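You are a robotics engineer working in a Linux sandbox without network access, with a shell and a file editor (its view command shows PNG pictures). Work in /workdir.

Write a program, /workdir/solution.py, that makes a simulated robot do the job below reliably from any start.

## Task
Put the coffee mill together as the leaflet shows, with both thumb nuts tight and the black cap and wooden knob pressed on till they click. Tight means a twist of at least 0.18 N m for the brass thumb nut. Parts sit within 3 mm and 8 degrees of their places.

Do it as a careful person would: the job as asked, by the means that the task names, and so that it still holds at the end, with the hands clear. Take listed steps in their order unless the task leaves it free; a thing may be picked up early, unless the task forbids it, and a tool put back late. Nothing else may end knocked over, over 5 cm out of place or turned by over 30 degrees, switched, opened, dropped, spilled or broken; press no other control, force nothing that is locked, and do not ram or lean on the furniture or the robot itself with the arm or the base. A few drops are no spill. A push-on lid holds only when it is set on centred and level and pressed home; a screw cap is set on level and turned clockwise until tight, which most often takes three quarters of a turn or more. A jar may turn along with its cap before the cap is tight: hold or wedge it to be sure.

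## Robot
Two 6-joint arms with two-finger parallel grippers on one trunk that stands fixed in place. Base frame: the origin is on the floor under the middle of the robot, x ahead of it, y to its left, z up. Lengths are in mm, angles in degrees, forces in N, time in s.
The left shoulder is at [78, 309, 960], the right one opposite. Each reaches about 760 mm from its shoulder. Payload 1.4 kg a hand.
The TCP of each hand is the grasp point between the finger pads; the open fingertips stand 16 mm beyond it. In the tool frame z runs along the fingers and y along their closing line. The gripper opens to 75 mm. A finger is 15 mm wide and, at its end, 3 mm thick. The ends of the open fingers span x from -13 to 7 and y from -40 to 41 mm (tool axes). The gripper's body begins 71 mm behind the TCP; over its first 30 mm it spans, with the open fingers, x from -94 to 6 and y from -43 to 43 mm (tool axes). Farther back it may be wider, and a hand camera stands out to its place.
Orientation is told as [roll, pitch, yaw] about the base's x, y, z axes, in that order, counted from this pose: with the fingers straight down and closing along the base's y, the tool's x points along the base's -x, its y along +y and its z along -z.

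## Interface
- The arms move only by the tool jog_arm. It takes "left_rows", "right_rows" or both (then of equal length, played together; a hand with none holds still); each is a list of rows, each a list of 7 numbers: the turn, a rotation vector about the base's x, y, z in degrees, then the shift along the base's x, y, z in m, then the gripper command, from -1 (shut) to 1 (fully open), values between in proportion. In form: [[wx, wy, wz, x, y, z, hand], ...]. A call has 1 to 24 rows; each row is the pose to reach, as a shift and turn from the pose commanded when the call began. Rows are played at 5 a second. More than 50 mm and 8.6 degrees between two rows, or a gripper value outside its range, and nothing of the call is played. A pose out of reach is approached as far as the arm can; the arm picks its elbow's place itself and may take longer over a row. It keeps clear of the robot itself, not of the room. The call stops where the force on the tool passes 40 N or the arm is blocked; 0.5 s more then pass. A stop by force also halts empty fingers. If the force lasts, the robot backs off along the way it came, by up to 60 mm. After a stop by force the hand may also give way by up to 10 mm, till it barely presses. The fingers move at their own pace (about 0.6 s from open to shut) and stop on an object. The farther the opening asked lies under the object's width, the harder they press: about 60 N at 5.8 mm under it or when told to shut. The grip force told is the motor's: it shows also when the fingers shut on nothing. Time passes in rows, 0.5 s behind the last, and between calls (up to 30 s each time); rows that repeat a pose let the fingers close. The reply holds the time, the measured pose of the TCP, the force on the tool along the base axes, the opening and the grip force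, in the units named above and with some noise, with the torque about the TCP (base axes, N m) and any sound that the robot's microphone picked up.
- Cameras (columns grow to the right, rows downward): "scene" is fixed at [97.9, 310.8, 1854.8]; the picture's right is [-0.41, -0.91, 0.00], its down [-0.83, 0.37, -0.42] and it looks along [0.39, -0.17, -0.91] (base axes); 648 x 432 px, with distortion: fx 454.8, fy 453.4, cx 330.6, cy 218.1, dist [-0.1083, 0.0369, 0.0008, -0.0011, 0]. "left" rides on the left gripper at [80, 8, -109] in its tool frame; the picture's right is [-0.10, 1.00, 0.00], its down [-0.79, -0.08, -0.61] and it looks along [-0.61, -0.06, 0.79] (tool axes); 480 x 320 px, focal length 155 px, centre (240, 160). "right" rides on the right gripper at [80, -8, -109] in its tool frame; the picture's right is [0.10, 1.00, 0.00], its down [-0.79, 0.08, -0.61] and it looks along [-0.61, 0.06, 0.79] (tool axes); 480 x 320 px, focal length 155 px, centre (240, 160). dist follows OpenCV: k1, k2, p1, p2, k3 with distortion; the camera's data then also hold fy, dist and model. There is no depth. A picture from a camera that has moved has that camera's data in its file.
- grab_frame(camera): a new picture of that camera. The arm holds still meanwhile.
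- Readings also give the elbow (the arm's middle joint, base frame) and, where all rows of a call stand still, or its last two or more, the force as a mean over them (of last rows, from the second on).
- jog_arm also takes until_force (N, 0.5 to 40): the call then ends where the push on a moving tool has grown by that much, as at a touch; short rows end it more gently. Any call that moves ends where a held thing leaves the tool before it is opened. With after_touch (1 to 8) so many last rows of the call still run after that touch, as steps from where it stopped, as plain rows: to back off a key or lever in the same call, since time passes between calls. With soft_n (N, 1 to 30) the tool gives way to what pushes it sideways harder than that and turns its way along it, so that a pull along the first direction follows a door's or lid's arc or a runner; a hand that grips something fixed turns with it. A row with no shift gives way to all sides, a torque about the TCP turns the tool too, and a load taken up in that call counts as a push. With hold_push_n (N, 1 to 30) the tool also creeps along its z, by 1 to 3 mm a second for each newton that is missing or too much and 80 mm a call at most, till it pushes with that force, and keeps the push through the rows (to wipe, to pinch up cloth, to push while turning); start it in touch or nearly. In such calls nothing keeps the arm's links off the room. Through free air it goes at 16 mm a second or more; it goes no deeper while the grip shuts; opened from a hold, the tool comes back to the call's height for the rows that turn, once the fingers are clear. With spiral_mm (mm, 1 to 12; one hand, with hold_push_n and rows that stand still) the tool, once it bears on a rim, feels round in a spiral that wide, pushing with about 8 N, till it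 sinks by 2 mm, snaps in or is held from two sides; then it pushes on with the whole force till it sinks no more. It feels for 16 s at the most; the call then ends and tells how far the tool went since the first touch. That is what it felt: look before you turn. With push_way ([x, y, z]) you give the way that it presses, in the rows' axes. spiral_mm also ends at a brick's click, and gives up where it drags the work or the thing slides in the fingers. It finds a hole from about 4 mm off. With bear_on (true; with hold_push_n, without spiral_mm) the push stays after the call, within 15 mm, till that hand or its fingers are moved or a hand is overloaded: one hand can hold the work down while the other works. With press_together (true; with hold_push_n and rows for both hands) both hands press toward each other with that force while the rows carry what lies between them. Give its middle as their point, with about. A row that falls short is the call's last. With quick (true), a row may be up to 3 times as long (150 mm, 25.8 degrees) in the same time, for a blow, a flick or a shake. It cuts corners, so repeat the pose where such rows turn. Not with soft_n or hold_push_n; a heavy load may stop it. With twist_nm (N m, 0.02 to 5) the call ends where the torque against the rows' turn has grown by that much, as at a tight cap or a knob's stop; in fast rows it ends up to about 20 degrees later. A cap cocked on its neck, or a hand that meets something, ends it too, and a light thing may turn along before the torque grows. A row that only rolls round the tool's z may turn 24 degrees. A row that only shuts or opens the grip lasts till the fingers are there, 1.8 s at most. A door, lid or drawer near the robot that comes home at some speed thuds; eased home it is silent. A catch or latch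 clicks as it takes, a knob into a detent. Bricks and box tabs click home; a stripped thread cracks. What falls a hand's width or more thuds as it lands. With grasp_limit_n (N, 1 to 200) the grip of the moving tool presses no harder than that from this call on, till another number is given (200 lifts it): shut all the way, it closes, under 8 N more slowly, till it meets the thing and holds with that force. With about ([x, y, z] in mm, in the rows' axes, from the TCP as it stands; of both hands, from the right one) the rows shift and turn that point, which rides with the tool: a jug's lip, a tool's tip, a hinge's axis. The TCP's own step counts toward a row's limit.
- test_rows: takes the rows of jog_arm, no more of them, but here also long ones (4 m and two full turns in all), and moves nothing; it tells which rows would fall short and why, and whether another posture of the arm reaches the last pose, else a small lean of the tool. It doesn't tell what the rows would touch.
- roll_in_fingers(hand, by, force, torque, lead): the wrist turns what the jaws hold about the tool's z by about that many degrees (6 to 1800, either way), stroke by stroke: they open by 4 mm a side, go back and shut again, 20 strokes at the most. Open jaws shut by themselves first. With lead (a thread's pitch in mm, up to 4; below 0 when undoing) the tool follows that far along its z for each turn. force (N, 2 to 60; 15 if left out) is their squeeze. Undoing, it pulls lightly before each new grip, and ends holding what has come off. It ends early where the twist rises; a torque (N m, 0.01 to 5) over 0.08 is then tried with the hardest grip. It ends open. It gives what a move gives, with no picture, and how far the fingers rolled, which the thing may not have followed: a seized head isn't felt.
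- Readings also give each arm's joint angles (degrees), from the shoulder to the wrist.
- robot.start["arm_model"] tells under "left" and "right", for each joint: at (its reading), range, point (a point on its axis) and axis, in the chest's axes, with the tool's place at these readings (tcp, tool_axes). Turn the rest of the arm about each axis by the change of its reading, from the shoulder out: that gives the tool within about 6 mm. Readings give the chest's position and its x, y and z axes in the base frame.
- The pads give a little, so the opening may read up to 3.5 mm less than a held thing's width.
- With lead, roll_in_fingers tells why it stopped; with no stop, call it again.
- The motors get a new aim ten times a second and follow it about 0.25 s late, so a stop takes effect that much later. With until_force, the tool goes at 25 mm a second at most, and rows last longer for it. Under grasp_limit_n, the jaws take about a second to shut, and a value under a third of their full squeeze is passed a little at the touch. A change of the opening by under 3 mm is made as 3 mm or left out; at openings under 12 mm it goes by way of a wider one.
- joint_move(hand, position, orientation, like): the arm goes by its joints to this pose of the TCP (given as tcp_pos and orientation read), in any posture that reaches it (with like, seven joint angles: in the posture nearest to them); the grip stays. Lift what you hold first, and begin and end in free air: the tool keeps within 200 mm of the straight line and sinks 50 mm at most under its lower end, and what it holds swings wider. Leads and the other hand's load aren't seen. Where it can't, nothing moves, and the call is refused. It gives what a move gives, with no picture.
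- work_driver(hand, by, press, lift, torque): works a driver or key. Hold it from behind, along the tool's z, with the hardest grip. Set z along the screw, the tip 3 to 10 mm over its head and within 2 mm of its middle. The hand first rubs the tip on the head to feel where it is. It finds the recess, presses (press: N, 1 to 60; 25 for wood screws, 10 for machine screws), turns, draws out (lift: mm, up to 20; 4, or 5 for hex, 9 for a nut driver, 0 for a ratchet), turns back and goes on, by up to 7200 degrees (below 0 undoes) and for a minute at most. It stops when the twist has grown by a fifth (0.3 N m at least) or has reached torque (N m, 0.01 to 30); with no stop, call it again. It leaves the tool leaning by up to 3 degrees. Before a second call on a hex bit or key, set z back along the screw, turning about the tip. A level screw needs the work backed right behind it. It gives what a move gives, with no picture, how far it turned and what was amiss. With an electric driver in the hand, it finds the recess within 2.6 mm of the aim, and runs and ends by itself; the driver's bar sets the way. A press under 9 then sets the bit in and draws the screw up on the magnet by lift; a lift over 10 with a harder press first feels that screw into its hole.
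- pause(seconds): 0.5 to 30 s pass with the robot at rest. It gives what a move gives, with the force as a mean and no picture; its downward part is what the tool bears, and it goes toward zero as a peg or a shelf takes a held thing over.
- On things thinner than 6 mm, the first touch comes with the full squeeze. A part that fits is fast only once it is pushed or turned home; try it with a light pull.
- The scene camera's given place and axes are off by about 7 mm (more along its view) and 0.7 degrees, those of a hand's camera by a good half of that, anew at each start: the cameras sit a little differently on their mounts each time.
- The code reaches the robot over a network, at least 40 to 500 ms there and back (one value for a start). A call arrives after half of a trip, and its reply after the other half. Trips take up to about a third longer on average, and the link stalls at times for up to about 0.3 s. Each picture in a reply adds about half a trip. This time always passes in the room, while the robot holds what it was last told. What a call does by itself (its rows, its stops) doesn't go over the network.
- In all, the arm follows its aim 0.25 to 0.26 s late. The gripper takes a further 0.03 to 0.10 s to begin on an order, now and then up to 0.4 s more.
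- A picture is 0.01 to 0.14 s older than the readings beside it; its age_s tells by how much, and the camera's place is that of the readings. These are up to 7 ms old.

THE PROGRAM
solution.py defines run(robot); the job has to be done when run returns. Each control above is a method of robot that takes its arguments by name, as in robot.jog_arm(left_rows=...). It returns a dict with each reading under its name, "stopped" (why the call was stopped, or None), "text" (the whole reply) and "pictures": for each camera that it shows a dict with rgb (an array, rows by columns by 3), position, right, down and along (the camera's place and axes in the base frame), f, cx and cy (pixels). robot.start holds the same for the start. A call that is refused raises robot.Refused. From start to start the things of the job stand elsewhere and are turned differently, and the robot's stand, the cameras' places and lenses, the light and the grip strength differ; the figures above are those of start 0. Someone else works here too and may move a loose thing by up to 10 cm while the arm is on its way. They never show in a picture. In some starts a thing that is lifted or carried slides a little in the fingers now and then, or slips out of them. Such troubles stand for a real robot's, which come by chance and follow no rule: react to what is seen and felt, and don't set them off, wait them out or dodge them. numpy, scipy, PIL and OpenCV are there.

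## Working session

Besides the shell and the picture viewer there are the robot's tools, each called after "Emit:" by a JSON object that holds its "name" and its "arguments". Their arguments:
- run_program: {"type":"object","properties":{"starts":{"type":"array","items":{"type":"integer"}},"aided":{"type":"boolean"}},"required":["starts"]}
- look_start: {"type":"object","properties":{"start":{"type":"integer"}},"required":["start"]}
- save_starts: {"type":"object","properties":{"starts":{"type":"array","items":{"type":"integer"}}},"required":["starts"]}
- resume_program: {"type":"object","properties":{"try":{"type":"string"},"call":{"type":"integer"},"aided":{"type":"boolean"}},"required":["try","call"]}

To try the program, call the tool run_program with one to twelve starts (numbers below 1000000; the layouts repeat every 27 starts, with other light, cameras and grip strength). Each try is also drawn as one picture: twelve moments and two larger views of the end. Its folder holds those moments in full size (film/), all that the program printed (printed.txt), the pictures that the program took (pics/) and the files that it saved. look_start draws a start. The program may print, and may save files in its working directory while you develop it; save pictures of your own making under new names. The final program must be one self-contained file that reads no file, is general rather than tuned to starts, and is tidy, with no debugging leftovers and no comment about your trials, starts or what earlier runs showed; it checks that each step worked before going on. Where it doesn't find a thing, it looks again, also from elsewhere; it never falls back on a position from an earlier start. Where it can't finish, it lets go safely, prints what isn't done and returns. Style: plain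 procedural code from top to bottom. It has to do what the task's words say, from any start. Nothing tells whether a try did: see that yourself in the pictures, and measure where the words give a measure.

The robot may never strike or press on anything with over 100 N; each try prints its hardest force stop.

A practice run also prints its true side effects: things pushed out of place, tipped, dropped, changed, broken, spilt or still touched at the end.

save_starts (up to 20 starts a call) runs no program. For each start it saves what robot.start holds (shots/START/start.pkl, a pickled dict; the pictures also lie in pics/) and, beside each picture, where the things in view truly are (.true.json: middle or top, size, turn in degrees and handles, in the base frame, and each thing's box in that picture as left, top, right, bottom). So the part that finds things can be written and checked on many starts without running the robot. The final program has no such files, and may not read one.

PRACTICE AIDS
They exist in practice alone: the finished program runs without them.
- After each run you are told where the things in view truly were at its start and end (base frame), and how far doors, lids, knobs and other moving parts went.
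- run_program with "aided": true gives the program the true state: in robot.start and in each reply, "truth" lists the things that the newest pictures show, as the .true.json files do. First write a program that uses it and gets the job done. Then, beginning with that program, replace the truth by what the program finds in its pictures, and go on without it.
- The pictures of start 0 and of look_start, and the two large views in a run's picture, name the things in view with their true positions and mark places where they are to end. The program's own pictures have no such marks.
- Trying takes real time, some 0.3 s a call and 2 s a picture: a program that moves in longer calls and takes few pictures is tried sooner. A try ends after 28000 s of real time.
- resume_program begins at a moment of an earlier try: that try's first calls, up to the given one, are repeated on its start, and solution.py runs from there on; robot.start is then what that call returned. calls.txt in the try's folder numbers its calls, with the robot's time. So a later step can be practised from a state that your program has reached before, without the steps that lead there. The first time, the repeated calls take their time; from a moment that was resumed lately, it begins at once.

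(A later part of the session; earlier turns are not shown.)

View /workdir/runs/043_start40/film.png

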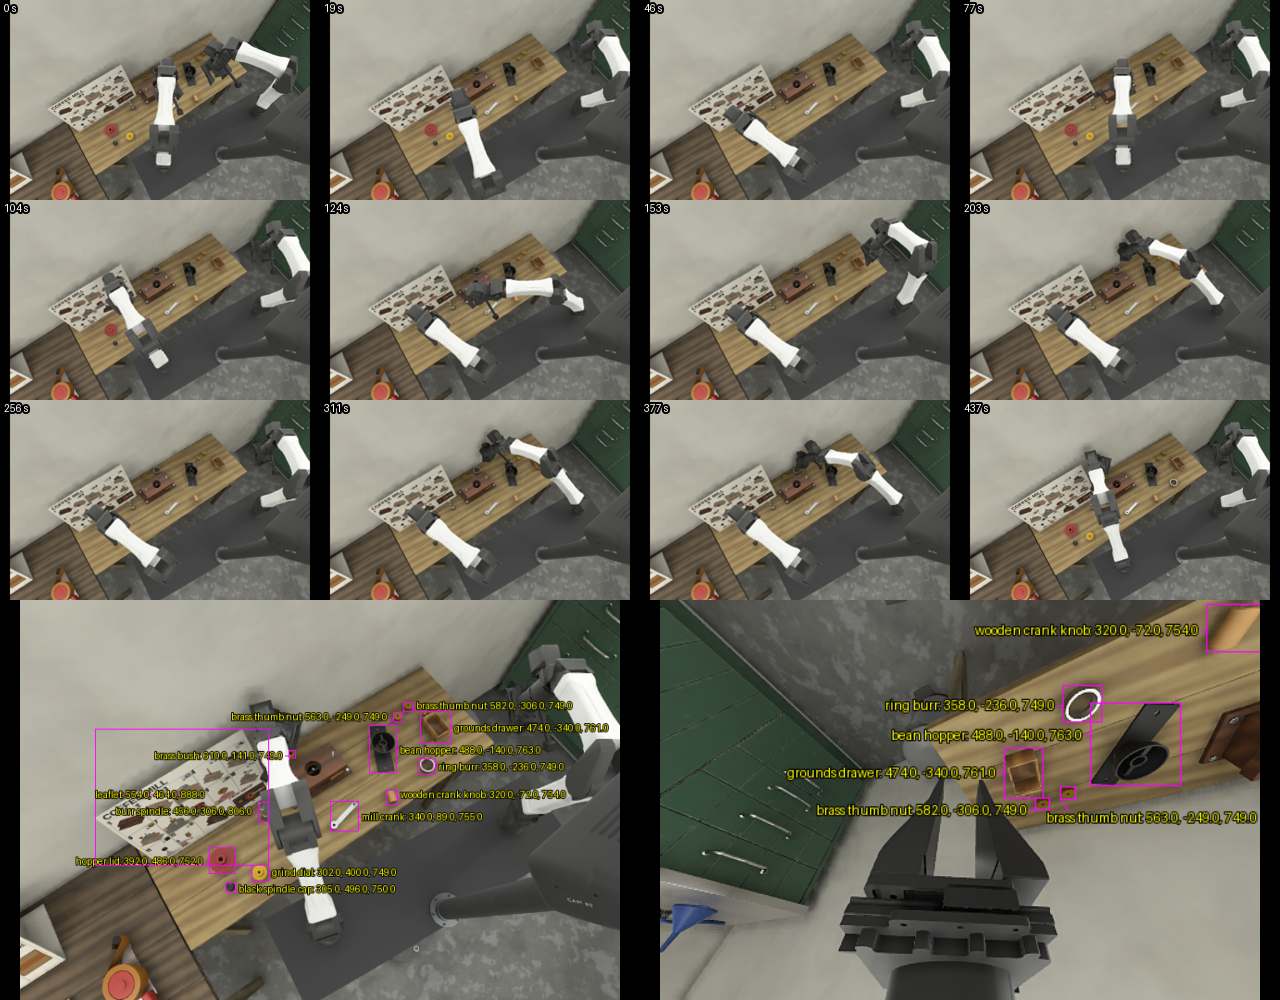

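```bash
cd /workdir && wc -l src/*.py && cat src/a_base.py src/b_shapes.py
```

```text
   221 src/a_base.py
   184 src/b_shapes.py
   261 src/c_motion.py
   214 src/d_vision.py
    58 src/dev.py
   179 src/e_survey.py
    29 src/ex1.py
    15 src/ex2.py
    11 src/ex3.py
    22 src/ex4.py
    13 src/ex5.py
   179 src/f_find.py
   175 src/g_plan.py
   354 src/h_handle.py
   240 src/i_steps.py
    77 src/j_main.py
    59 src/kin0.py
    86 src/vis0.py
  2377 total
"""Put the coffee mill together in the order of its leaflet.

The arms first calibrate themselves on the mill's fixed body and survey the table. Each part is then
found by fitting its outline to the hand cameras' pictures, lined up over its place under the eyes
of both hands, lowered, and checked. Lengths are in mm, angles in degrees, poses are 4x4 matrices.
"""
from contextlib import suppress
from itertools import product
from types import SimpleNamespace as Record

import cv2
import numpy as np
from scipy.optimize import least_squares
from scipy.spatial.transform import Rotation

HANDS = ("left", "right")
OTHER = {"left": "right", "right": "left"}
TABLE = 740.0
UP = np.array([0.0, 0.0, 1.0])
FINGERS_DOWN = np.diag([-1.0, 1.0, -1.0])

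world = Record()
chance = np.random.default_rng(0)


class Trouble(Exception):
    """A step did not work out."""


# ---------------------------------------------------------------- geometry

def unit(v):
    return v / (np.linalg.norm(v, axis=-1, keepdims=True) + 1e-12)


def wrap(angle, period=360.0):
    return (angle + period / 2) % period - period / 2


def heading(v):
    return np.degrees(np.arctan2(v[..., 1], v[..., 0]))


def turn(vector):
    return Rotation.from_rotvec(vector, degrees=True).as_matrix()


def turn_vector(R):
    return Rotation.from_matrix(R).as_rotvec(degrees=True)


def about(axis, angle):
    """Rotation matrices about the x (0), y (1) or z (2) axis."""
    a = np.radians(angle)
    i, j = (axis + 1) % 3, (axis + 2) % 3
    R = np.zeros(np.shape(a) + (3, 3))
    R[..., axis, axis] = 1
    R[..., i, i] = R[..., j, j] = np.cos(a)
    R[..., j, i], R[..., i, j] = np.sin(a), -np.sin(a)
    return R


def pose(R, p=(0, 0, 0)):
    T = np.zeros(np.broadcast_shapes(np.shape(R)[:-2], np.shape(p)[:-1]) + (4, 4))
    T[..., :3, :3], T[..., :3, 3], T[..., 3, 3] = R, p, 1
    return T


def shift(p):
    return pose(np.eye(3), p)


def raised(T, height):
    return shift(np.multiply.outer(height, UP)) @ T


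def inverse(T):
    return np.linalg.inv(T)


def apply(T, points):
    """Points (n, 3) under poses (..., 4, 4) give (..., n, 3); one point gives (..., 3)."""
    points = np.asarray(points, float)
    if points.ndim == 1:
        return T[..., :3, :3] @ points + T[..., :3, 3]
    return points @ np.swapaxes(T[..., :3, :3], -1, -2) + T[..., None, :3, 3]


def nudged(T, step):
    """T turned about its own origin by step[:3] and shifted by step[3:], in base axes."""
    return pose(turn(step[..., :3]) @ T[:3, :3], T[:3, 3] + step[..., 3:])


def difference(T, origin):
    turned = turn_vector(T[..., :3, :3] @ np.swapaxes(origin[..., :3, :3], -1, -2))
    return np.concatenate([turned, T[..., :3, 3] - origin[..., :3, 3]], -1)


def lean(T):
    return np.degrees(np.arccos(np.clip(T[..., 2, 2], -1, 1)))


def pointing(azimuth, tilt):
    """Tool axes with a level closing line, the fingers tilted from straight down toward azimuth."""
    return about(2, azimuth) @ about(1, -np.asarray(tilt)) @ FINGERS_DOWN


def grid(*axes):
    return np.array(list(product(*axes)), float)


# ---------------------------------------------------------------- arm model

SHOULDER = {"left": np.array([60.0, 300.0, 960.0]), "right": np.array([60.0, -300.0, 960.0])}
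LINKS = np.array([264.0, 252.24, 74.0])
SHOULDER_OUT, FOREARM_BEND = 20.0, 13.76
WRIST = np.array([-44.0, 0.0, -166.3])
JOINT_LOW = np.array([-100, -60, 18, -86, -80, -114])
JOINT_HIGH = np.array([100, 110, 168, 86, 80, 114])
JOINT_SIGNS = {"left": [-1, 1, 1, 1, 1, 1], "right": [1, 1, 1, 1, -1, -1]}
SAG = np.array([0, 0.042, 0.07, 0.3, 0.6, 0])
BACKLASH = np.array([0.14, 0.06, 0.02, 0.03, 0.1, 0.045])

# What calibration finds: joint zeros, turn and shift of the shoulder, shift of the tool, turn of the camera.
CAL_MEAN = np.array([-0.15, 0.37, -0.41, 0, 0, 0, 0, -0.5, 0, 0, 0, 0, -1.7, 0, -0.7, 0, 0.1, 0])
CAL_SPREAD = np.array([0.45, 0.35, 0.4, 2.5, 2.5, 2.8, 0.25, 0.3, 0.1, 2, 2, 1, 0.4, 0.4, 0.7, 0.3, 0.3, 0.3])


def link_angles(q):
    return np.radians(np.cumsum(q[..., 1:4], -1) - [0, FOREARM_BEND, 0])


def link_ends(hand, q):
    """Elbow, wrist pitch joint and wrist centre."""
    a, swing = link_angles(q), np.radians(q[..., :1])
    out, up = SHOULDER_OUT + np.cumsum(LINKS * np.sin(a), -1), np.cumsum(LINKS * np.cos(a), -1)
    return SHOULDER[hand] + np.stack([out * np.cos(swing), out * np.sin(swing), up], -1)


def forward(hand, q):
    """Tool pose for the joints swing, shoulder, elbow, wrist pitch, wrist side and roll."""
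    R = about(2, q[..., 0]) @ about(1, q[..., 1:4].sum(-1) - 180) @ about(0, q[..., 4])
    R = R @ about(2, q[..., 5]) @ FINGERS_DOWN
    return pose(R, link_ends(hand, q)[..., 2, :] - R @ WRIST)


def jacobian(hand, q, point=(0, 0, 0)):
    """Turn and shift of a point of the tool per degree of each joint."""
    return 100 * difference(forward(hand, q + 0.01 * np.eye(6)) @ shift(point), forward(hand, q) @ shift(point)).T


def joints(hand, T):
    """Joint angles for tool poses; out of reach the elbow comes out straight."""
    w = apply(T, WRIST) - SHOULDER[hand]
    swing = heading(w)
    R = about(2, -swing) @ T[..., :3, :3] @ FINGERS_DOWN
    pitch = np.arctan2(R[..., 0, 2], R[..., 2, 2])
    side, roll = -np.arcsin(np.clip(R[..., 1, 2], -1, 1)), np.arctan2(R[..., 1, 0], R[..., 1, 1])
    upper, fore, wrist = LINKS
    out = np.hypot(w[..., 0], w[..., 1]) - SHOULDER_OUT + wrist * np.sin(pitch)
    up = w[..., 2] + wrist * np.cos(pitch)
    bend = np.arccos(np.clip((out ** 2 + up ** 2 - upper ** 2 - fore ** 2) / (2 * upper * fore), -1, 1))
    shoulder = np.arctan2(out, up) - np.arctan2(fore * np.sin(bend), upper + fore * np.cos(bend))
    elbow = bend + np.radians(FOREARM_BEND)
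    return np.stack([swing, *np.degrees([shoulder, elbow, pitch + np.pi - shoulder - elbow, side, roll])], -1)


def joint_loads(q):
    """The torques (N m) that the arm's own weight puts on its joints."""
    a, side = link_angles(q), np.radians(q[..., 4])
    wrist = 0.6 * np.sin(a[..., 2]) * (1 + np.cos(side))
    elbow = wrist + 5.5 * np.sin(a[..., 1])
    shoulder = elbow + 9 * np.sin(a[..., 0])
    return np.stack([0 * side, shoulder, elbow, wrist, 0.6 * np.sin(side) * np.cos(a[..., 2]), 0 * side], -1)


def joint_error(cal, q, slack):
    """How far the links lie from the motors' readings."""
    return cal[:6] - BACKLASH * slack + SAG * joint_loads(q)


def shoulder_error(hand, cal):
    return pose(turn(cal[6:9]), cal[9:12] + SHOULDER[hand]) @ shift(-SHOULDER[hand])


def true_pose(hand, cal, q, slack):
    return shoulder_error(hand, cal) @ forward(hand, q + joint_error(cal, q, slack)) @ shift(cal[12:15])


def motor_angles(hand, T, slack=0.0):
    """The readings at which the tool truly stands at T."""
    cal = world.arm[hand].cal
    q = joints(hand, inverse(shoulder_error(hand, cal)) @ T @ shift(-cal[12:15]))
    return q - joint_error(cal, q - cal[:6], slack)


def joint_room(hand, T):
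    """Degrees left to the nearest joint limit; negative where T is out of reach."""
    q = motor_angles(hand, T)
    return np.minimum(q - JOINT_LOW, JOINT_HIGH - q).min(-1)


def tool(hand):
    arm = world.arm[hand]
    return true_pose(hand, arm.cal, arm.q, arm.slack)


def read_pose(reply, hand):
    R = Rotation.from_euler("xyz", reply[hand + "_orientation"], degrees=True).as_matrix()
    return pose(R @ FINGERS_DOWN, reply[hand + "_tcp_pos"])


def read_joints(reply, hand):
    """Joint angles from the pose and the angles read together, which evens out their rounding."""
    T = read_pose(reply, hand)
    q = joints(hand, T)
    told = (np.delete(reply[hand + "_joint angles"], 2) - [0, 0, 0, 0, 90, 0]) * JOINT_SIGNS[hand]
    J = jacobian(hand, q)
    return q + np.linalg.solve(J.T @ J + np.eye(6), told - q)


# ---------------------------------------------------------------- shapes of the things

def line(a, b, step=2.0):
    """Edge samples: rows of a point and the piece of edge that it stands for."""
    a, b = np.asarray(a, float), np.asarray(b, float)
    n = max(1, round(np.linalg.norm(b - a) / step))
    return np.c_[a + np.outer((np.arange(n) + 0.5) / n, b - a), np.tile((b - a) / n, (n, 1))]


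def polygon(corners, step=2.0):
    return np.vstack([line(a, b, step) for a, b in zip(corners, [*corners[1:], corners[0]])])


def circle(radius, centre, R=np.eye(3), step=2.0):
    n = int(2 * np.pi * radius / step) + 6
    spokes = R @ about(2, np.arange(n) * 360 / n)
    return np.c_[centre + radius * spokes[:, :, 0], spokes[:, :, 1] * 2 * np.pi * radius / n]


def hexagon(flats, z):
    return polygon(about(2, np.arange(6) * 60.0) @ [flats / 3 ** 0.5, 0, z], 1.2)


def shape(turned=(), boxes=(), marks=(), step=2.0):
    """A thing made of turned profiles (x, y, [(radius, z), ...]), boxes and lines on its faces."""
    edges, cones = list(marks), []
    for x, y, profile in turned:
        profile = np.array(profile, float)
        way = unit(np.diff(profile, axis=0))
        sharp = np.r_[True, (way[1:] * way[:-1]).sum(1) < 0.8, True]
        cones += [[x, y, *a, *b] for a, b in zip(profile, profile[1:])]
        edges += [circle(r, [x, y, z], step=step) for r, z in profile[sharp] if r > 0]
    for x0, x1, y0, y1, z0, z1 in boxes:
        corners = [(x0, y0), (x1, y0), (x1, y1), (x0, y1)]
        edges += [polygon([(*c, z) for c in corners], step) for z in (z0, z1)]
        edges += [line((*c, z0), (*c, z1), step) for c in corners]
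    edges, cones = np.vstack(edges), np.reshape(cones, (-1, 6))
    middle = (edges[:, :3].min(0) + edges[:, :3].max(0)) / 2
    return Record(edges=edges, cones=cones, walls=cones[cones[:, 5] > cones[:, 3] + 1.5],
                  boxes=np.reshape(boxes, (-1, 3, 2)).astype(float), middle=middle,
                  radius=np.linalg.norm(edges[:, :3] - middle, axis=1).max())


BODY_TOP, STUD_Y, STUD_TOP, CRANK_ARM = 77.0, 74.0, 102.5, 95.0
SHAPES = {
    "body": shape(
        [(0, y, [(3.2, BODY_TOP), (3.2, STUD_TOP), (0, STUD_TOP)]) for y in (STUD_Y, -STUD_Y)],
        [(-55.8, 55.8, -114.9, 114.9, 0, 8.2), (-48.8, 48.8, -93.8, 93.8, 53.5, BODY_TOP),
         (-44.6, 44.6, 29.3, 89.7, 8.2, 53.5), (-44.6, 44.6, -89.7, -29.3, 8.2, 53.5)],
        [circle(25.6, [0, 0, BODY_TOP]), polygon(grid((-48.8, 48.8), (-93.8, 93.8), [59])[[0, 1, 3, 2]], 3),
         polygon([(-45, -37, 21.6), (-45, -83.3, 21.6), (-45, -83.3, 42.1), (-45, -37, 42.1)], 3)]
        + [circle(5.2, [x, y, 9.7]) for x, y in product((-42.9, 42.9), (-103.8, 103.8))], step=3),
    "table": shape([], [(-250, 150, -600, 600, -0.5, 0)], step=12),
    "leaflet": shape([], [(0, 1, -210, 210, 0, 307)], step=6),
    "drawer": shape(
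        [], [(-39.5, 39.5, -27.4, 27.4, 0, 39.7), (-46.6, -40, -27.7, 27.7, 0, 41.5)],
        [polygon([(x, y, 39.7) for x, y in ((-36.2, -24.2), (36.2, -24.2), (36.2, 24.2), (-36.2, 24.2))])]
        + [circle(8.5, [x, 0, 22], about(1, 90)) for x in (-57.7, -64.7)]),
    "ring": shape([(0, 0, [(24.9, 0), (24.9, 17.3), (20.8, 17.3), (18.4, 9)])]),
    "spindle": shape([(0, 0, [(0, 0), (16.5, 0), (8.4, 21), (5.7, 21), (5.7, 79.5), (4.2, 79.5),
                              (4.2, 118), (3.4, 118), (3.4, 130.7), (0, 130.7)])]),
    "hopper": shape(
        [(0, 0, [(22.4, 4), (39.9, 35.5), (39.9, 45.5), (36.7, 45.5), (36.7, 36), (19, 4)]),
         (0, 0, [(13.5, 26), (13.5, 36.7), (9.3, 36.7)])],
        [(-87.9, 87.9, -27.8, 27.8, 0, 4)],
        [circle(3.8, [x, 0, 4]) for x in (STUD_Y, -STUD_Y)]
        + [line([14 * s, y, 36.7], [34 * s, y, 36.7]) for s, y in product((1, -1), (3.9, -3.9))]),
    "nut": shape([(0, 0, [(0, 0), (8.8, 0), (8.8, 5.7), (14.7, 5.7), (14.7, 17.6), (0, 17.6)])],
                 marks=[circle(3, [0, 0, 17.6])]),
    "bush": shape([(0, 0, [(0, 0), (8.9, 0), (8.9, 12), (13.2, 12), (13.2, 17.7), (0, 17.7)])],
                  marks=[circle(6.3, [0, 0, 17.7])]),
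    "lid": shape([(0, 0, [(0, 0), (35, 0), (35, 5), (39.8, 5), (39.8, 8), (14.8, 8.4), (14.8, 22.5), (0, 22.5)])],
                 marks=[circle(7.1, [0, 0, 22.5])]),
    "dial": shape([(0, 0, [(0, 0), (23.7, 0), (23.7, 8.1), (11.9, 8.1), (11.9, 17.5), (0, 17.5)])],
                  marks=[circle(4.5, [0, 0, 17.5])]),
    "crank": shape([(0, 0, [(0, 0), (12.8, 0), (12.8, 16.7), (0, 16.7)]),
                    (CRANK_ARM, 0, [(3.9, 5), (3.9, 28.8), (0, 29.3)])],
                   [(10, 103.5, -7.8, 7.8, 0, 5)], [circle(4.6, [0, 0, 16.7])]),
    "cap": shape([(0, 0, [(0, 0), (12.8, 0), (12.8, 15), (10.8, 19), (0, 19)])]),
    "knob": shape([(0, 0, [(0, 0), (13.9, 0.4), (13.9, 35.4), (11.6, 39.1), (0, 39.1)])],
                  marks=[circle(4.2, [0, 0, 0])]),
}


def thing(name, kind, T, state="loose"):
    """state is one of fixed, loose, lost, held, placed and fitted."""
    return Record(name=name, kind=kind, shape=SHAPES[kind], T=T, state=state, score=0.0, entered=False)


def outline(form, eye):
    """Edge samples of a shape together with its silhouette as seen from eye."""
    edges = [form.edges]
    for x, y, r0, z0, r1, z1 in form.walls:
        cosine = (r0 + (r1 - r0) * (eye[2] - z0) / (z1 - z0)) / (np.hypot(eye[0] - x, eye[1] - y) + 1e-9)
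        if abs(cosine) < 1:
            for a in np.arctan2(eye[1] - y, eye[0] - x) + np.array([1, -1]) * np.arccos(cosine):
                edges.append(line(*[[x + r * np.cos(a), y + r * np.sin(a), z] for r, z in ((r0, z0), (r1, z1))]))
    return np.vstack(edges)


def hidden_by(item, points, eye):
    """Which points have the item between themselves and the eye."""
    to_item, form = inverse(item.T), item.shape
    P = apply(to_item, points)
    D = apply(to_item, eye) - P
    far = np.linalg.norm(D, axis=1, keepdims=True)
    D = D / far + 1e-9
    near = np.linalg.norm(np.cross(form.middle - P, D), axis=1) < form.radius + 1
    if not near.any():
        return near
    P, D, far = P[near], D[near], far[near]
    hit = np.zeros(len(P), bool)
    for box in form.boxes:
        t = (box - P[:, :, None]) / D[:, :, None]
        enter, leave = t.min(2).max(1), t.max(2).min(1)
        hit |= (leave > enter + 0.2) & (leave > 1) & (enter < far[:, 0])
    x, y, r0, z0, r1, z1 = form.cones.T
    height = np.where(z1 == z0, 1e-3, z1 - z0)
    px, py, pz, slope = P[:, :1] - x, P[:, 1:2] - y, P[:, 2:] - z0, (r1 - r0) / height
    r, dr = r0 + slope * pz, slope * D[:, 2:]
    a, b = D[:, :1] ** 2 + D[:, 1:2] ** 2 - dr ** 2, px * D[:, :1] + py * D[:, 1:2] - r * dr
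    root = b * b - a * (px ** 2 + py ** 2 - r ** 2)
    for sign in (1, -1):
        t = (sign * np.sqrt(np.abs(root)) - b) / a
        along = (pz + t * D[:, 2:]) / height
        hit |= ((root > 0) & (t > 1) & (t < far) & (along >= 0) & (along <= 1)).any(1)
    near[near] = hit
    return near


def distance_to(item, points):
    """Distance of points (..., 3) from an item, whose hollows count as filled."""
    to_item, form = inverse(item.T), item.shape
    local = points @ to_item[:3, :3].T + to_item[:3, 3]
    distance = np.linalg.norm(local - form.middle, axis=-1) - form.radius
    near = distance < 70
    P = local[near]
    beyond = [np.maximum(box[:, 0] - P, P - box[:, 1]) for box in form.boxes]
    beyond += [np.c_[np.hypot(P[:, 0] - x, P[:, 1] - y) - np.interp(P[:, 2], (z0, z1), (r0, r1)),
                     np.maximum(z0 - P[:, 2], P[:, 2] - z1)] for x, y, r0, z0, r1, z1 in form.walls]
    distance[near] = np.min([np.linalg.norm(np.maximum(b, 0), axis=1) + np.minimum(b.max(1), 0) for b in beyond], 0)
    return distance


# ---------------------------------------------------------------- the leaflet

def step(seat, mouths=(), release=0, guide=None, guided=0):
    return Record(seat=seat, mouths=mouths, release=release, guide=guide, guided=guided)


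# In the leaflet's order: the seat (x, y, z, yaw) on the body; the heights above it at which the part meets a mouth
# or a shoulder, each with the play there; the height at which the fingers let go; the loose pin that it goes onto;
# and the height down to which it has to follow that pin.
STEPS = {
    "drawer": step((-4.5, 0, 10, 0)),
    "ring": step((0, 0, 60, 0), [(17.5, 0.35)], 11),
    "spindle": step((0, 0, 60, 0), [(14.5, 0.4)]),
    "hopper": step((0, 0, 78, 90), [(114, 3), (25.5, 0.4)]),
    "left nut": step((0, STUD_Y, 83, 0), [(20, 0.35)], 6),
    "right nut": step((0, -STUD_Y, 83, 0), [(20, 0.35)], 6),
    "bush": step((0, 0, 103, 0), [(89, 0.8), (75, 0.6), (37, 0.5), (12, 0.4)], 10, "spindle", 33),
    "lid": step((0, 0, 118.5, 0), [(73.5, 1), (21, 0.7)], 0, "spindle", 17),
    "dial": step((0, 0, 141.6, 0), [(50.5, 0.5), (37, 0.4)], 0, "spindle", 33),
    "crank": step((0, 0, 159.7, -90), [(32.5, 0.5), (19, 0.4)], 0, "spindle", 15),
    "cap": step((0, 0, 178.7, 0), [(13.5, 0.4)], 0, "spindle", 9),
    "knob": step((0, -CRANK_ARM, 164.7, 0), [(24.5, 0.4)], 4, "crank"),
}


def on_body(x, y, z, yaw=0):
    return world.things["body"].T @ pose(about(2, yaw), [x, y, z])


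def seat_of(name):
    return on_body(*STEPS[name].seat)


def stations(name):
    """The poses through which a held part is brought to its seat, the last first."""
    if name == "drawer":
        return np.array([on_body(x, 0, z) for x, z in ((-49, 11), (-75, 11), (-100, 11), (-100, 45))])
    return raised(seat_of(name), np.linspace(STEPS[name].release, STEPS[name].mouths[0][0] + 22, 4))
```

```bash
cd /workdir && cat src/c_motion.py
```

```text
# ---------------------------------------------------------------- keeping clear

# Balls (x, y, z, radius) in the tool frame that cover one finger and the rest of the hand.
FINGER_BALLS = np.array([
    (5.5, 1.2, 13.5, 2), (-1, 1.2, 13.5, 2), (5, 2, 6, 2.5), (-8, 2, 6, 2.5), (-1, 2, 4, 2.5),
    (4.5, 2.5, -2, 3), (-14, 2.5, -2, 3), (-5, 3, -5, 3), (4, 3.5, -12, 4), (-20, 3.5, -12, 4),
    (-8, 4, -16, 5), (2, 6, -24, 6), (-26, 5, -24, 6), (0, 9, -37, 9), (-17, 8, -33, 9), (-35, 7, -38, 9),
    (-3, 13, -57, 14), (-26, 12, -54, 14), (-50, 10, -54, 12), (-70, 10, -62, 11), (-86, 10, -66, 10)])
HAND_BALLS = np.array(
    [(x, y, -83, 17) for x, y in product((-8, -32, -56, -80), (-29, 0, 29))]
    + [(-44, 0, z, 34) for z in (-110, -140, -175)]
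    + [(-80, 0, -110, 20), (10, 0, -128, 9), (35, 0, -126, 9), (60, 0, -124, 9)])
PAD, TIP, TOE = np.array([(1.5, 0, 6), (4, 0, 15), (-1, 0, 15)])  # Where the fingers grip, push ahead and press down.
CAMERA_BALL = {"left": (88, 9, -122, 14), "right": (88, -9, -122, 14)}


def block(T, *box):
    return Record(shape=shape(boxes=[box], step=20), T=T)


def balls(hand, T, opening, load=None):
    """Centres and radii of balls round the forearm, the hand and its load (part, pose in the tool)."""
    finger = FINGER_BALLS + [0, opening / 2, 0, 0]
    finger[:, 3] -= np.clip(7 + finger[:, 2] / 5, 0, 9)  # The fingertips may come closer to things than the rest.
    local = np.vstack([finger, finger * [1, -1, 1, 1], HAND_BALLS, CAMERA_BALL[hand]])
    if load:
        points = apply(load[1], outline(load[0].shape, np.array([1e3, 0, 0]))[::5, :3])
        local = np.vstack([local, np.c_[points, np.zeros(len(points))]])
    q = joints(hand, T)
    elbow, pitch_joint, wrist = np.moveaxis(link_ends(hand, q), -2, 0)
    motor = wrist + 62 * (about(2, q[..., 0]) @ about(1, q[..., 1:4].sum(-1) - 180))[..., 0]
    links = np.stack([motor] + [pitch_joint + k * (elbow - pitch_joint) for k in (0, 0.2, 0.4, 0.7)], -2)
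    return np.concatenate([apply(T, local[:, :3]), links], -2), np.r_[local[:, 3], [39] * 5]


def room_around(points, ignore=()):
    """Distance of points from the nearest thing known in the room."""
    gaps = [distance_to(item, points) - (5 if item.kind == "leaflet" else 0) for item in world.things.values()
            if item.state != "held" and item.name not in ignore]
    return np.min(gaps + [distance_to(item, points) for item in world.room.values()] + [points[..., 2] - TABLE], 0)


def clearance(hand, T, opening, load=None, ignore=(), other_arm=True):
    """Least distance between the arm at poses T and everything else."""
    centres, radii = balls(hand, T, opening, load)
    gap = (room_around(centres, ignore) - radii).min(-1)
    if other_arm:
        other = world.arm[OTHER[hand]]
        for centre, radius in zip(*balls(OTHER[hand], tool(OTHER[hand]), other.opening)):
            gap = np.minimum(gap, (np.linalg.norm(centres - centre, axis=-1) - radii).min(-1) - radius - 15)
        if other.load:
            gap = np.minimum(gap, (distance_to(other.load[0], centres) - radii).min(-1) - 10)
    return gap


# ---------------------------------------------------------------- moving

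STIFFNESS = np.radians([80, 80, 80, 10, 5, 5])  # N m for each degree between command and joint.

# Friction holds a joint back by so many degrees, and by so many more for each N m of load.
FRICTION = np.array([[0.25, 0.28, 0.3, 0.5, 0.53, 0.55], [0, 0.098, 0.085, 0.45, 0.42, 0]])

# Learned while moving: each joint's share of that friction, its uncompensated share of load, and the weight held.
DRAG_MEAN = np.r_[[1.0] * 6, 0, -0.035, -0.025, -0.022, -0.07, 0, 0]
DRAG_SPREAD = np.r_[[0.25] * 6, [0.02] * 6, 0.3]
LAG_SCATTER = np.array([0.2, 0.25, 0.3, 0.2, 0.13, 0.13])

# A pulse moves a joint by the gain times what it has beyond the friction, give or take the scatter.
PULSE_GAIN = np.array([0.25, 0.6, 0.5, 0.4, 0.3, 0.3])
PULSE_SCATTER = np.array([0.05, 0.15, 0.15, 0.05, 0.05, 0.1])


def take_readings(reply):
    world.reply = reply
    world.heard += str(reply.get("heard", ""))
    for hand, arm in world.arm.items():
        q = read_joints(reply, hand)
        arm.slack = np.clip(arm.slack + (q - arm.q) / 0.2, -1, 1)
        arm.q, arm.width = q, reply[hand + "_gripper_width"]
        if arm.load:
            arm.load[0].T = tool(hand) @ arm.load[1]


def hold_still(hand):
    """Command the pose that the arm is at, so that the commanded pose is known again."""
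    position, orientation = (world.reply[hand + key] for key in ("_tcp_pos", "_orientation"))
    world.arm[hand].command = world.arm[hand].q
    with suppress(world.robot.Refused):
        take_readings(world.robot.joint_move(hand=hand, position=position, orientation=orientation))


def play(hand, commands, **options):
    """Send joint commands as rows, splitting steps that are too long for one row."""
    arm = world.arm[hand]
    steps = [arm.command]
    for q in commands:
        step = difference(forward(hand, q), forward(hand, steps[-1]))
        pieces = int(max(np.linalg.norm(step[:3]) / 8, np.linalg.norm(step[3:]) / 46)) + 1
        steps += list(np.linspace(steps[-1], q, pieces + 1)[1:])
    for first in range(1, len(steps), 24):
        batch, origin = steps[first:first + 24], forward(hand, arm.command)
        rows = [[*(difference(forward(hand, q), origin) / [1, 1, 1, 1e3, 1e3, 1e3]).tolist(),
                 float(np.clip(arm.opening / 37.5 - 1, -1, 1))] for q in batch]
        take_readings(world.robot.jog_arm(**{hand + "_rows": rows}, **options))
        arm.command = batch[-1]
        reason = world.reply["stopped"]
        if reason or any("out of reach" in key for key in world.reply):
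            hold_still(hand)
            if reason or np.linalg.norm(difference(forward(hand, arm.q), forward(hand, batch[-1]))) > 30:
                raise Trouble(f"the {hand} arm was stopped: {reason or 'out of reach'}")


def strain(hand, q, force, point=PAD):
    """How far beyond q to command the joints for a point of the tool to exert a force (N)."""
    return np.degrees(force) / 1000 @ jacobian(hand, q, point)[3:] / STIFFNESS


def lag_terms(hand, q, way):
    """The matrix that turns the arm's drag into how far its joints, moving in these ways, trail their commands."""
    load, loads = world.arm[hand].load, joint_loads(q)
    carried = strain(hand, q, UP, apply(load[1], load[0].shape.middle)) if load else np.zeros(6)
    return np.c_[np.diag(way * (FRICTION[0] + FRICTION[1] * np.abs(loads))), np.diag(loads / STIFFNESS), carried]


def command_for(hand, q, way=0):
    return q + lag_terms(hand, q, way) @ world.arm[hand].drag


def at_rest(hand):
    """The command under which the arm stays where it is and presses on nothing."""
    return command_for(hand, world.arm[hand].q)


def learn_drag(hand):
    """Refine the drag by the lag at the end of a move through free air."""
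    arm = world.arm[hand]
    terms = lag_terms(hand, arm.q, arm.way)
    for j in np.flatnonzero(arm.way):
        surprise, reach = arm.command[j] - arm.q[j] - terms[j] @ arm.drag, arm.drag_doubt @ terms[j]
        gain = reach / max(terms[j] @ reach + LAG_SCATTER[j] ** 2, surprise ** 2 / 4)
        arm.drag, arm.drag_doubt = arm.drag + gain * surprise, arm.drag_doubt - np.outer(gain, reach)


def set_fingers(hand, opening, force=200):
    if world.arm[hand].opening == 0:
        play(hand, [at_rest(hand)])
    world.arm[hand].opening = opening
    play(hand, [at_rest(hand)] * 4, grasp_limit_n=force)


def follow(hand, poses, rest=2, push=0.0):
    """Lead the tool through true poses, commanding each joint ahead by what friction holds back."""
    arm = world.arm[hand]
    wanted = motor_angles(hand, np.asarray(poses))
    way, commands = np.zeros(6), []
    for q, step in zip(wanted, np.diff(np.vstack([arm.q - BACKLASH * arm.slack, wanted]), axis=0)):
        way = np.clip(way + step / 0.25, -1, 1)
        commands.append(command_for(hand, q + BACKLASH * way, way) + strain(hand, q, -push * UP))
    before = np.vstack([arm.q, wanted])[-8:]
    play(hand, commands + commands[-1:] * rest)
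    arm.way = np.trunc(way) * (way * step > 0.05) * ((way * (arm.q - before)).max(0) > 0.5)


def pulse(hand, change, J):
    """Move the fewest joints that give a small change, by a short pulse that avoids their stick-slip."""
    arm, J = world.arm[hand], J * grid(*[(0, 1)] * 6)[1:, None]
    steps = np.linalg.pinv(J, 1e-2) @ change
    miss = (((J @ steps[..., None])[..., 0] - change) ** 2).sum(1)
    miss += ((J * (PULSE_SCATTER + 0.2 * np.abs(steps[:, None]))) ** 2).sum((1, 2))
    step = np.clip(steps[miss.argmin()], -1, 1).round(3)
    way, link = np.sign(step), arm.q - BACKLASH * arm.slack
    side = (way > 0).astype(int), np.arange(6)
    start = np.where(way == 0, arm.q, link + 2 * BACKLASH * way)
    beyond = way * arm.pulse[side] + np.tanh(2 * step) / 2 / PULSE_GAIN + step * np.abs(step) / 2
    play(hand, [command_for(hand, start, 1.2 * way) + beyond, command_for(hand, start) + np.clip(step, -0.3, 0.3)])
    made = arm.q - BACKLASH * arm.slack - link
    PULSES.append((hand, step, made, arm.pulse[side], arm.q))  #D
    stuck = way * made < 0.02 * way ** 2
    arm.pulse[side] += np.clip(0.4 * way * (step - made) / PULSE_GAIN, -0.25, 0.15) + 0.1 * stuck
    arm.pulse = np.clip(arm.pulse, -0.7, 1.2)


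def settle(hand, T, point=PAD, gauge=np.diag([0.9, 0.9, 0.9, 1.2, 1.2, 1.2])):
    """Bring the tool to rest at T; gauge turns the miss at one of its points into shares of what is allowed."""
    world.arm[hand].pulse *= 0.6
    for _ in range(10):
        miss = gauge @ difference(T @ shift(point), tool(hand) @ shift(point))
        if np.abs(miss).max() < 1:
            break
        pulse(hand, miss, gauge @ jacobian(hand, world.arm[hand].q, point))


def straight(start, end, step=30.0):
    change = difference(end, start)
    n = int(max(np.linalg.norm(change[:3]) / 7, np.linalg.norm(change[3:]) / step)) + 1
    return nudged(start, np.outer(np.arange(1, n + 1) / n, change))


def glide(hand, end, step=6.0):
    follow(hand, straight(tool(hand), end, step))


def swing(hand, start, end):
    """Poses from start to end on an arc about the shoulder."""
    frames = [pose(about(2, heading(T[:3, 3] - SHOULDER[hand])), SHOULDER[hand]) for T in (start, end)]
    a, b = inverse(frames[0]) @ start, inverse(frames[1]) @ end
    roll = [joints(hand, T)[5] for T in (start, end)]
    a, b = a @ pose(about(2, roll[0])), b @ pose(about(2, roll[1]))
    change, sweep = difference(b, a), difference(frames[1], frames[0])
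    n = int(max(np.linalg.norm(change[:3]) / 6, np.linalg.norm(change[3:]) / 30, abs(sweep[2]) / 3.5,
                abs(roll[1] - roll[0]) / 7)) + 1
    k = np.arange(1, n + 1) / n
    spin = pose(about(2, -roll[0] - k * (roll[1] - roll[0])))
    return nudged(frames[0], np.outer(k, sweep)) @ nudged(a, np.outer(k, change)) @ spin


def way_out(hand, T, steps, opening):
    """Poses by which the arm gets from T into the open, each a small step clearer and higher than the last."""
    path, load = [T], world.arm[hand].load
    while len(path) <= steps and (clearance(hand, path[-1], opening, load) < 30 or path[-1][2, 3] < 880):
        options = nudged(path[-1], chance.uniform(-1, 1, (150, 6)) * [3, 3, 3, 12, 12, 12])
        merit = np.minimum(clearance(hand, options, opening, load), 3 * joint_room(hand, options))
        path.append(options[np.argmax(np.minimum(merit, 32) + 0.25 * options[:, 2, 3])])


def route(hand, end):
    """The lowest path to end that stays in reach and well clear of everything, or None."""
    arm = world.arm[hand]
    opening = max(arm.opening, arm.width)
    for steps in (0, 4, 10, 25):
        first, last = (way_out(hand, T, steps, opening) for T in (tool(hand), end))
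        ends = np.array([first[-1], last[-1]])
        at_ends, least_room = clearance(hand, ends, opening, arm.load), min(0, joint_room(hand, ends).min()) - 1
        out = (ends[:, :3, 3] - SHOULDER[hand]) * [1, 1, 0]
        for inward, height in product((0, 60, 140), (0, 820, 860, 900, 940, 980, 1020, 1060)):
            back = np.clip(np.linalg.norm(out, axis=1) - 280, 0, inward)
            vias = shift(-back[:, None] * unit(out)) @ raised(ends, np.maximum(height - ends[:, 2, 3], 0))
            path = np.concatenate([straight(ends[0], vias[0], 20), swing(hand, *vias), straight(vias[1], ends[1], 20)])
            from_ends = np.linalg.norm(path[:, None, :3, 3] - ends[:, :3, 3], axis=2)
            needed = np.minimum((at_ends - 2 + 0.12 * from_ends).min(1), 22)
            if joint_room(hand, path).min() > least_room and np.all(clearance(hand, path, opening, arm.load) > needed):
                return np.concatenate([first[1:], path, last[:-1][::-1]])


def travel(hand, *ends):
    """Go to the first of the poses to which there is a clear way."""
    for end in ends:
        if joint_room(hand, end) > -1 and (path := route(hand, end)) is not None:
            follow(hand, path, rest=3)
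            return learn_drag(hand)
    raise Trouble(f"the {hand} arm has no clear way")


def park(hand):
    azimuth = 25 if hand == "left" else -25
    T = pose(pointing(azimuth, 10), SHOULDER[hand] + about(2, azimuth) @ [250, 0, 30])
    if np.abs(difference(T, tool(hand))).max() > 15:
        travel(hand, T)
```

```bash
cd /workdir && cat src/g_plan.py
```

```text
# ---------------------------------------------------------------- choosing grasps

AZIMUTHS, TILTS = np.arange(0, 360, 10), (-30, -15, 0, 10, 20, 28, 35, 42, 48, 55, 65)


def grip(width, pad, azimuths=AZIMUTHS, tilts=TILTS, worth=1.0):
    """Rows of the width gripped, the pads' place (ahead, to the side, up), the fingers' direction and the worth."""
    return np.array([(width, *pad, azimuth, tilt, worth) for azimuth, tilt in product(azimuths, tilts)])


# Grips of no worth serve only to get a part out of a cramped place.
GRIPS = {
    "drawer": [grip(54.8, (-26, 0, 30), [0]), grip(54.8, (10, 0, 30), [180]),
               grip(10.4, (0, 41.4, 42), [90]), grip(10.4, (0, -41.4, 42), [270]),
               grip(3.3, (0, -37.8, 40), [90], worth=0), grip(3.3, (0, 37.8, 40), [270], worth=0)]
    + [grip(3.2, (ahead, side, 40), [0, 180], worth=0) for ahead, side in product((-20, 0, 20), (25.8, -25.8))],
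    "ring": [grip(49.8, (0, 0, 18))] + [grip(4.5, (0, side, 18), worth=0) for side in (22.5, -22.5)],
    "spindle": [grip(11.4, (0, 0, 62)), grip(9.6, (0, 0, 102))],
    "hopper": [grip(27.0, (0, 0, 37), AZIMUTHS[np.abs(wrap(AZIMUTHS, 180)) <= 30], TILTS[2:-2])]
    + [grip(3.2, (0, side, 46), AZIMUTHS[np.abs(wrap(AZIMUTHS, 180)) <= 60], worth=0.1) for side in (38.3, -38.3)],
    "nut": [grip(29.4, (0, 0, 16))],
    "bush": [grip(26.4, (0, 0, 19))],
    "lid": [grip(29.6, (0, 0, 23))],
    "dial": [grip(23.8, (0, 0, 21))],
    "crank": [grip(23.0, (0, 0, 18.5), AZIMUTHS[3::6])]
    + [grip(15.6, (ahead, 0, 14), [0 if ahead > 0 else 180], worth=0) for ahead in (-60, -35, 35, 60)],
    "cap": [grip(25.6, (0, 0, 15.5))],
    "knob": [grip(27.8, (0, 0, 22), tilts=range(-120, 121, 10)),
             grip(27.8, (0, 0, 20), tilts=range(130, 231, 10), worth=0.5)],
}
WEIGHTS = {"drawer": 0.7, "ring": 1.1, "spindle": 1.05, "hopper": 2.3, "nut": 0.6, "bush": 0.25, "lid": 0.6,
           "dial": 1.4, "crank": 1.2, "cap": 0.15, "knob": 0.2}
SYMMETRY = {"drawer": 360, "crank": 360, "hopper": 180}


def grasps(kind):
    """Tool poses in the part's frame; grasps of one family are alike but for the part's symmetry."""
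    rows = np.vstack(GRIPS[kind])
    width, pad, (azimuth, tilt, worth) = rows[:, 0], rows[:, 1:4], rows[:, 4:].T
    family = np.unique(np.c_[pad, azimuth % SYMMETRY.get(kind, 10), tilt], axis=0, return_inverse=True)[1].ravel()
    T = pose(about(2, azimuth)) @ pose(pointing(0, tilt), pad) @ shift(-PAD)
    return Record(T=T, width=width, family=family, worth=worth)


def opening_for(width):
    return min(width + 16, 75)


def ease(hand, paths, opening, ignore=()):
    """How well the arm can pass along each of the paths (n, k, 4, 4): up to 1, and below 0 where it cannot."""
    merit = np.minimum(1, (joint_room(hand, paths).min(1) - 2) / 14)
    for T in np.moveaxis(paths, 1, 0):
        able = merit > 0
        if able.any():
            gap = clearance(hand, T[able], opening, ignore=ignore, other_arm=False)
            merit[able] = np.minimum(merit[able], (gap - 6) / 8)
    return merit * (1 - np.abs(joints(hand, paths[:, 0])[:, 3:] - [40, 0, 0]).sum(1) / 400)


def grasp_ease(part, options, stations, ignore=()):
    """Ease of each grasp for each hand, with the part at each of the stations (poses) in turn."""
    merit, paths = np.full((2, len(options.T)), -1.0), stations @ options.T[:, None]
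    level = (np.abs(paths[:, 0, 2, 1]) < 0.1) & (options.worth > 0)
    for (k, hand), width in product(enumerate(HANDS), set(options.width)):
        chosen = level & (options.width == width)
        if part.kind in ("spindle", "crank"):
            centres, radii = balls(hand, options.T, width)
            away = np.linalg.norm(centres - options.T[:, None, :3, 3], axis=2) > 55
            chosen &= ~(away & (distance_to(thing("", part.kind, np.eye(4)), centres) < radii + 1))[:, :-5].any(1)
        merit[k, chosen] = ease(hand, paths[chosen], opening_for(width), [part.name, *ignore])
    return merit * options.worth


def lifting(T):
    return raised(T, np.array([0, 25, 55]))


def free_spots(part, count):
    """Poses on the front of the table, away from everything, at which a part can be put down."""
    poses = pose(about(2, AZIMUTHS)) @ resting_poses(part.kind)[0]
    places = chance.uniform([-225, -520, 0], [-40, 520, 0], (1500, 3))
    spots = world.table.T @ shift(places) @ poses[chance.integers(len(poses), size=len(places))]
    points = apply(spots, part.shape.edges[::8, :3])
    others = [t for t in world.things.values() if t is not part] + list(world.room.values())
    others += [world.drawer_lane] * (world.things["drawer"].state != "fitted" and part.name != "drawer")
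    gap = np.min([distance_to(item, points).min(1) for item in others], 0)
    gap = np.minimum(gap, 2 * (apply(inverse(world.table.T), points)[..., 0].min(1) + 245))
    return spots[np.argsort(-np.minimum(gap, 30), kind="stable")[:np.clip((gap > 18).sum(), 5, count)]]


def cramped_move(part, ignore=()):
    """The roomiest grasp of a part that is hard to get at, be it slanted and with the very tips of the fingers."""
    options, best = grasps(part.kind), Record(merit=-np.inf)
    level = np.flatnonzero(np.abs((part.T @ options.T)[:, 2, 1]) < 0.1)
    k, pitch, slant, rise = grid(level, (-3, -1, 1, 3), range(-24, 25, 6), (0, 2.5, 5)).T
    width, square = options.width[k.astype(int)], options.T[k.astype(int)] @ pose(about(1, pitch), PAD)
    T = raised(part.T, rise) @ square @ pose(about(0, slant)) @ shift(-PAD)
    shallow = rise + width / 2 * np.abs(T[:, 2, 1])
    for hand, w in product(HANDS, set(width)):
        room = joint_room(hand, lifting(T[:, None])).min(1)
        able = np.flatnonzero((width == w) & (room > 0) & (shallow < (1 if w == 15.6 else 5.8)))
        tips = apply(T[able], grid((-2, 7.5), np.array([-1, 1]) * (opening_for(w) / 2 + 1), [15.3]))
        able = able[room_around(tips, [part.name, *ignore]).min(1) > 2]
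        if len(able):
            gap = clearance(hand, T[able], opening_for(w), ignore=[part.name, *ignore], other_arm=False)
            merit = np.minimum(np.minimum(gap, room[able] / 2), 9) - 0.4 * shallow[able] - np.abs(slant[able]) / 20
            if merit.max() > best.merit:
                j = able[merit.argmax()]
                best = Record(merit=merit.max(), hand=hand, width=w, grasp=inverse(part.T) @ T[j], slant=slant[j],
                              goal=None, direct=False)
                best.info = "CRAMPED merit %.1f gap %.1f room %.0f slant %d rise %.1f w %d" % (merit.max(), gap[merit.argmax()], room[j], slant[j], rise[j], w)  #D
    return best


def pick_ease(part):
    return grasp_ease(part, grasps(part.kind), lifting(part.T)).max()


def in_the_way(part):
    """The loose parts that keep the hands from a part."""
    if part.state != "loose" or pick_ease(part) > 0:
        return []
    others = [item for item in world.things.values() if item.state == "loose" and item is not part]
    move = cramped_move(part, [item.name for item in others])
    if cramped_move(part).merit >= min(move.merit - 1.5, 4):
        return []
    centres, radii = balls(move.hand, part.T @ move.grasp, opening_for(move.width))
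    return [item for item in others if (distance_to(item, centres) - radii).min() < 6]


def shut_in_later(part):
    """Whether a part will be hard to get at once those before it are on the mill."""
    now, earlier = world.things, list(STEPS)[:list(STEPS).index(part.name)]
    world.things = {**now, **{name: thing(name, now[name].kind, seat_of(name), "fitted") for name in earlier}}
    later, world.things = pick_ease(part), now
    return later < 0.15


def plan(part, aside=False):
    """The first move of the easiest way to bring a part to its seat, by way of the table if need be or if aside.

    Gives the hand, the grasp's width and slant, the tool's pose in the part's frame, the part's next pose
    (None out of a cramped place, from where any spot will do) and whether that is at the seat.
    """
    options = grasps(part.kind)
    members = options.family == np.arange(options.family.max() + 1)[:, None]

    def node(poses):
        merit = np.where(members, grasp_ease(part, options, poses)[:, None], -1)
        return Record(T=poses[0], merit=merit.max(2).ravel(), grasp=merit.argmax(2).ravel(), worth=1.0)

    def best_next(here, nodes):
        worth = np.array([np.clip(np.minimum(here.merit, n.merit), 0, 1) * n.worth for n in nodes])
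        worth *= [1 + (here.merit + n.merit) / 1e3 for n in nodes]
        k, choice = np.unravel_index(worth.argmax(), worth.shape)
        return worth.max(), nodes[k], choice

    start, goal, spots = node(lifting(part.T)), node(stations(part.name)), []
    if aside or part.state == "loose" and best_next(start, [goal])[0] < min(start.merit.max(), goal.merit.max(), 0.6) / 2:
        spots = [node(lifting(T)) for T in free_spots(part, 50)]
        for spot in spots:
            spot.worth = 0.3 * best_next(spot, [goal])[0] + 1e-4
        for spot in spots:
            spot.worth = max(spot.worth, 0.3 * best_next(spot, spots)[0])
    worth, end, choice = best_next(start, [goal] * (not aside) + spots)
    if worth <= 0 and part.state == "loose" and (move := cramped_move(part)).merit > -7:
        return move
    if worth <= 0 or goal.merit.max() <= 0 and not aside:
        raise Trouble(f"the {part.name} or its place cannot be reached")
    grasp = options.T[start.grasp[choice]]
    return Record(hand=HANDS[choice // len(members)], width=options.width[start.grasp[choice]], grasp=grasp, slant=0,
                  info="%.2f %.2f %.2f w %d" % (worth, start.merit.max(), goal.merit.max(), options.width[start.grasp[choice]]),  #D
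                  goal=end.T @ options.T[end.grasp[choice]] @ inverse(grasp), direct=end is goal)
```

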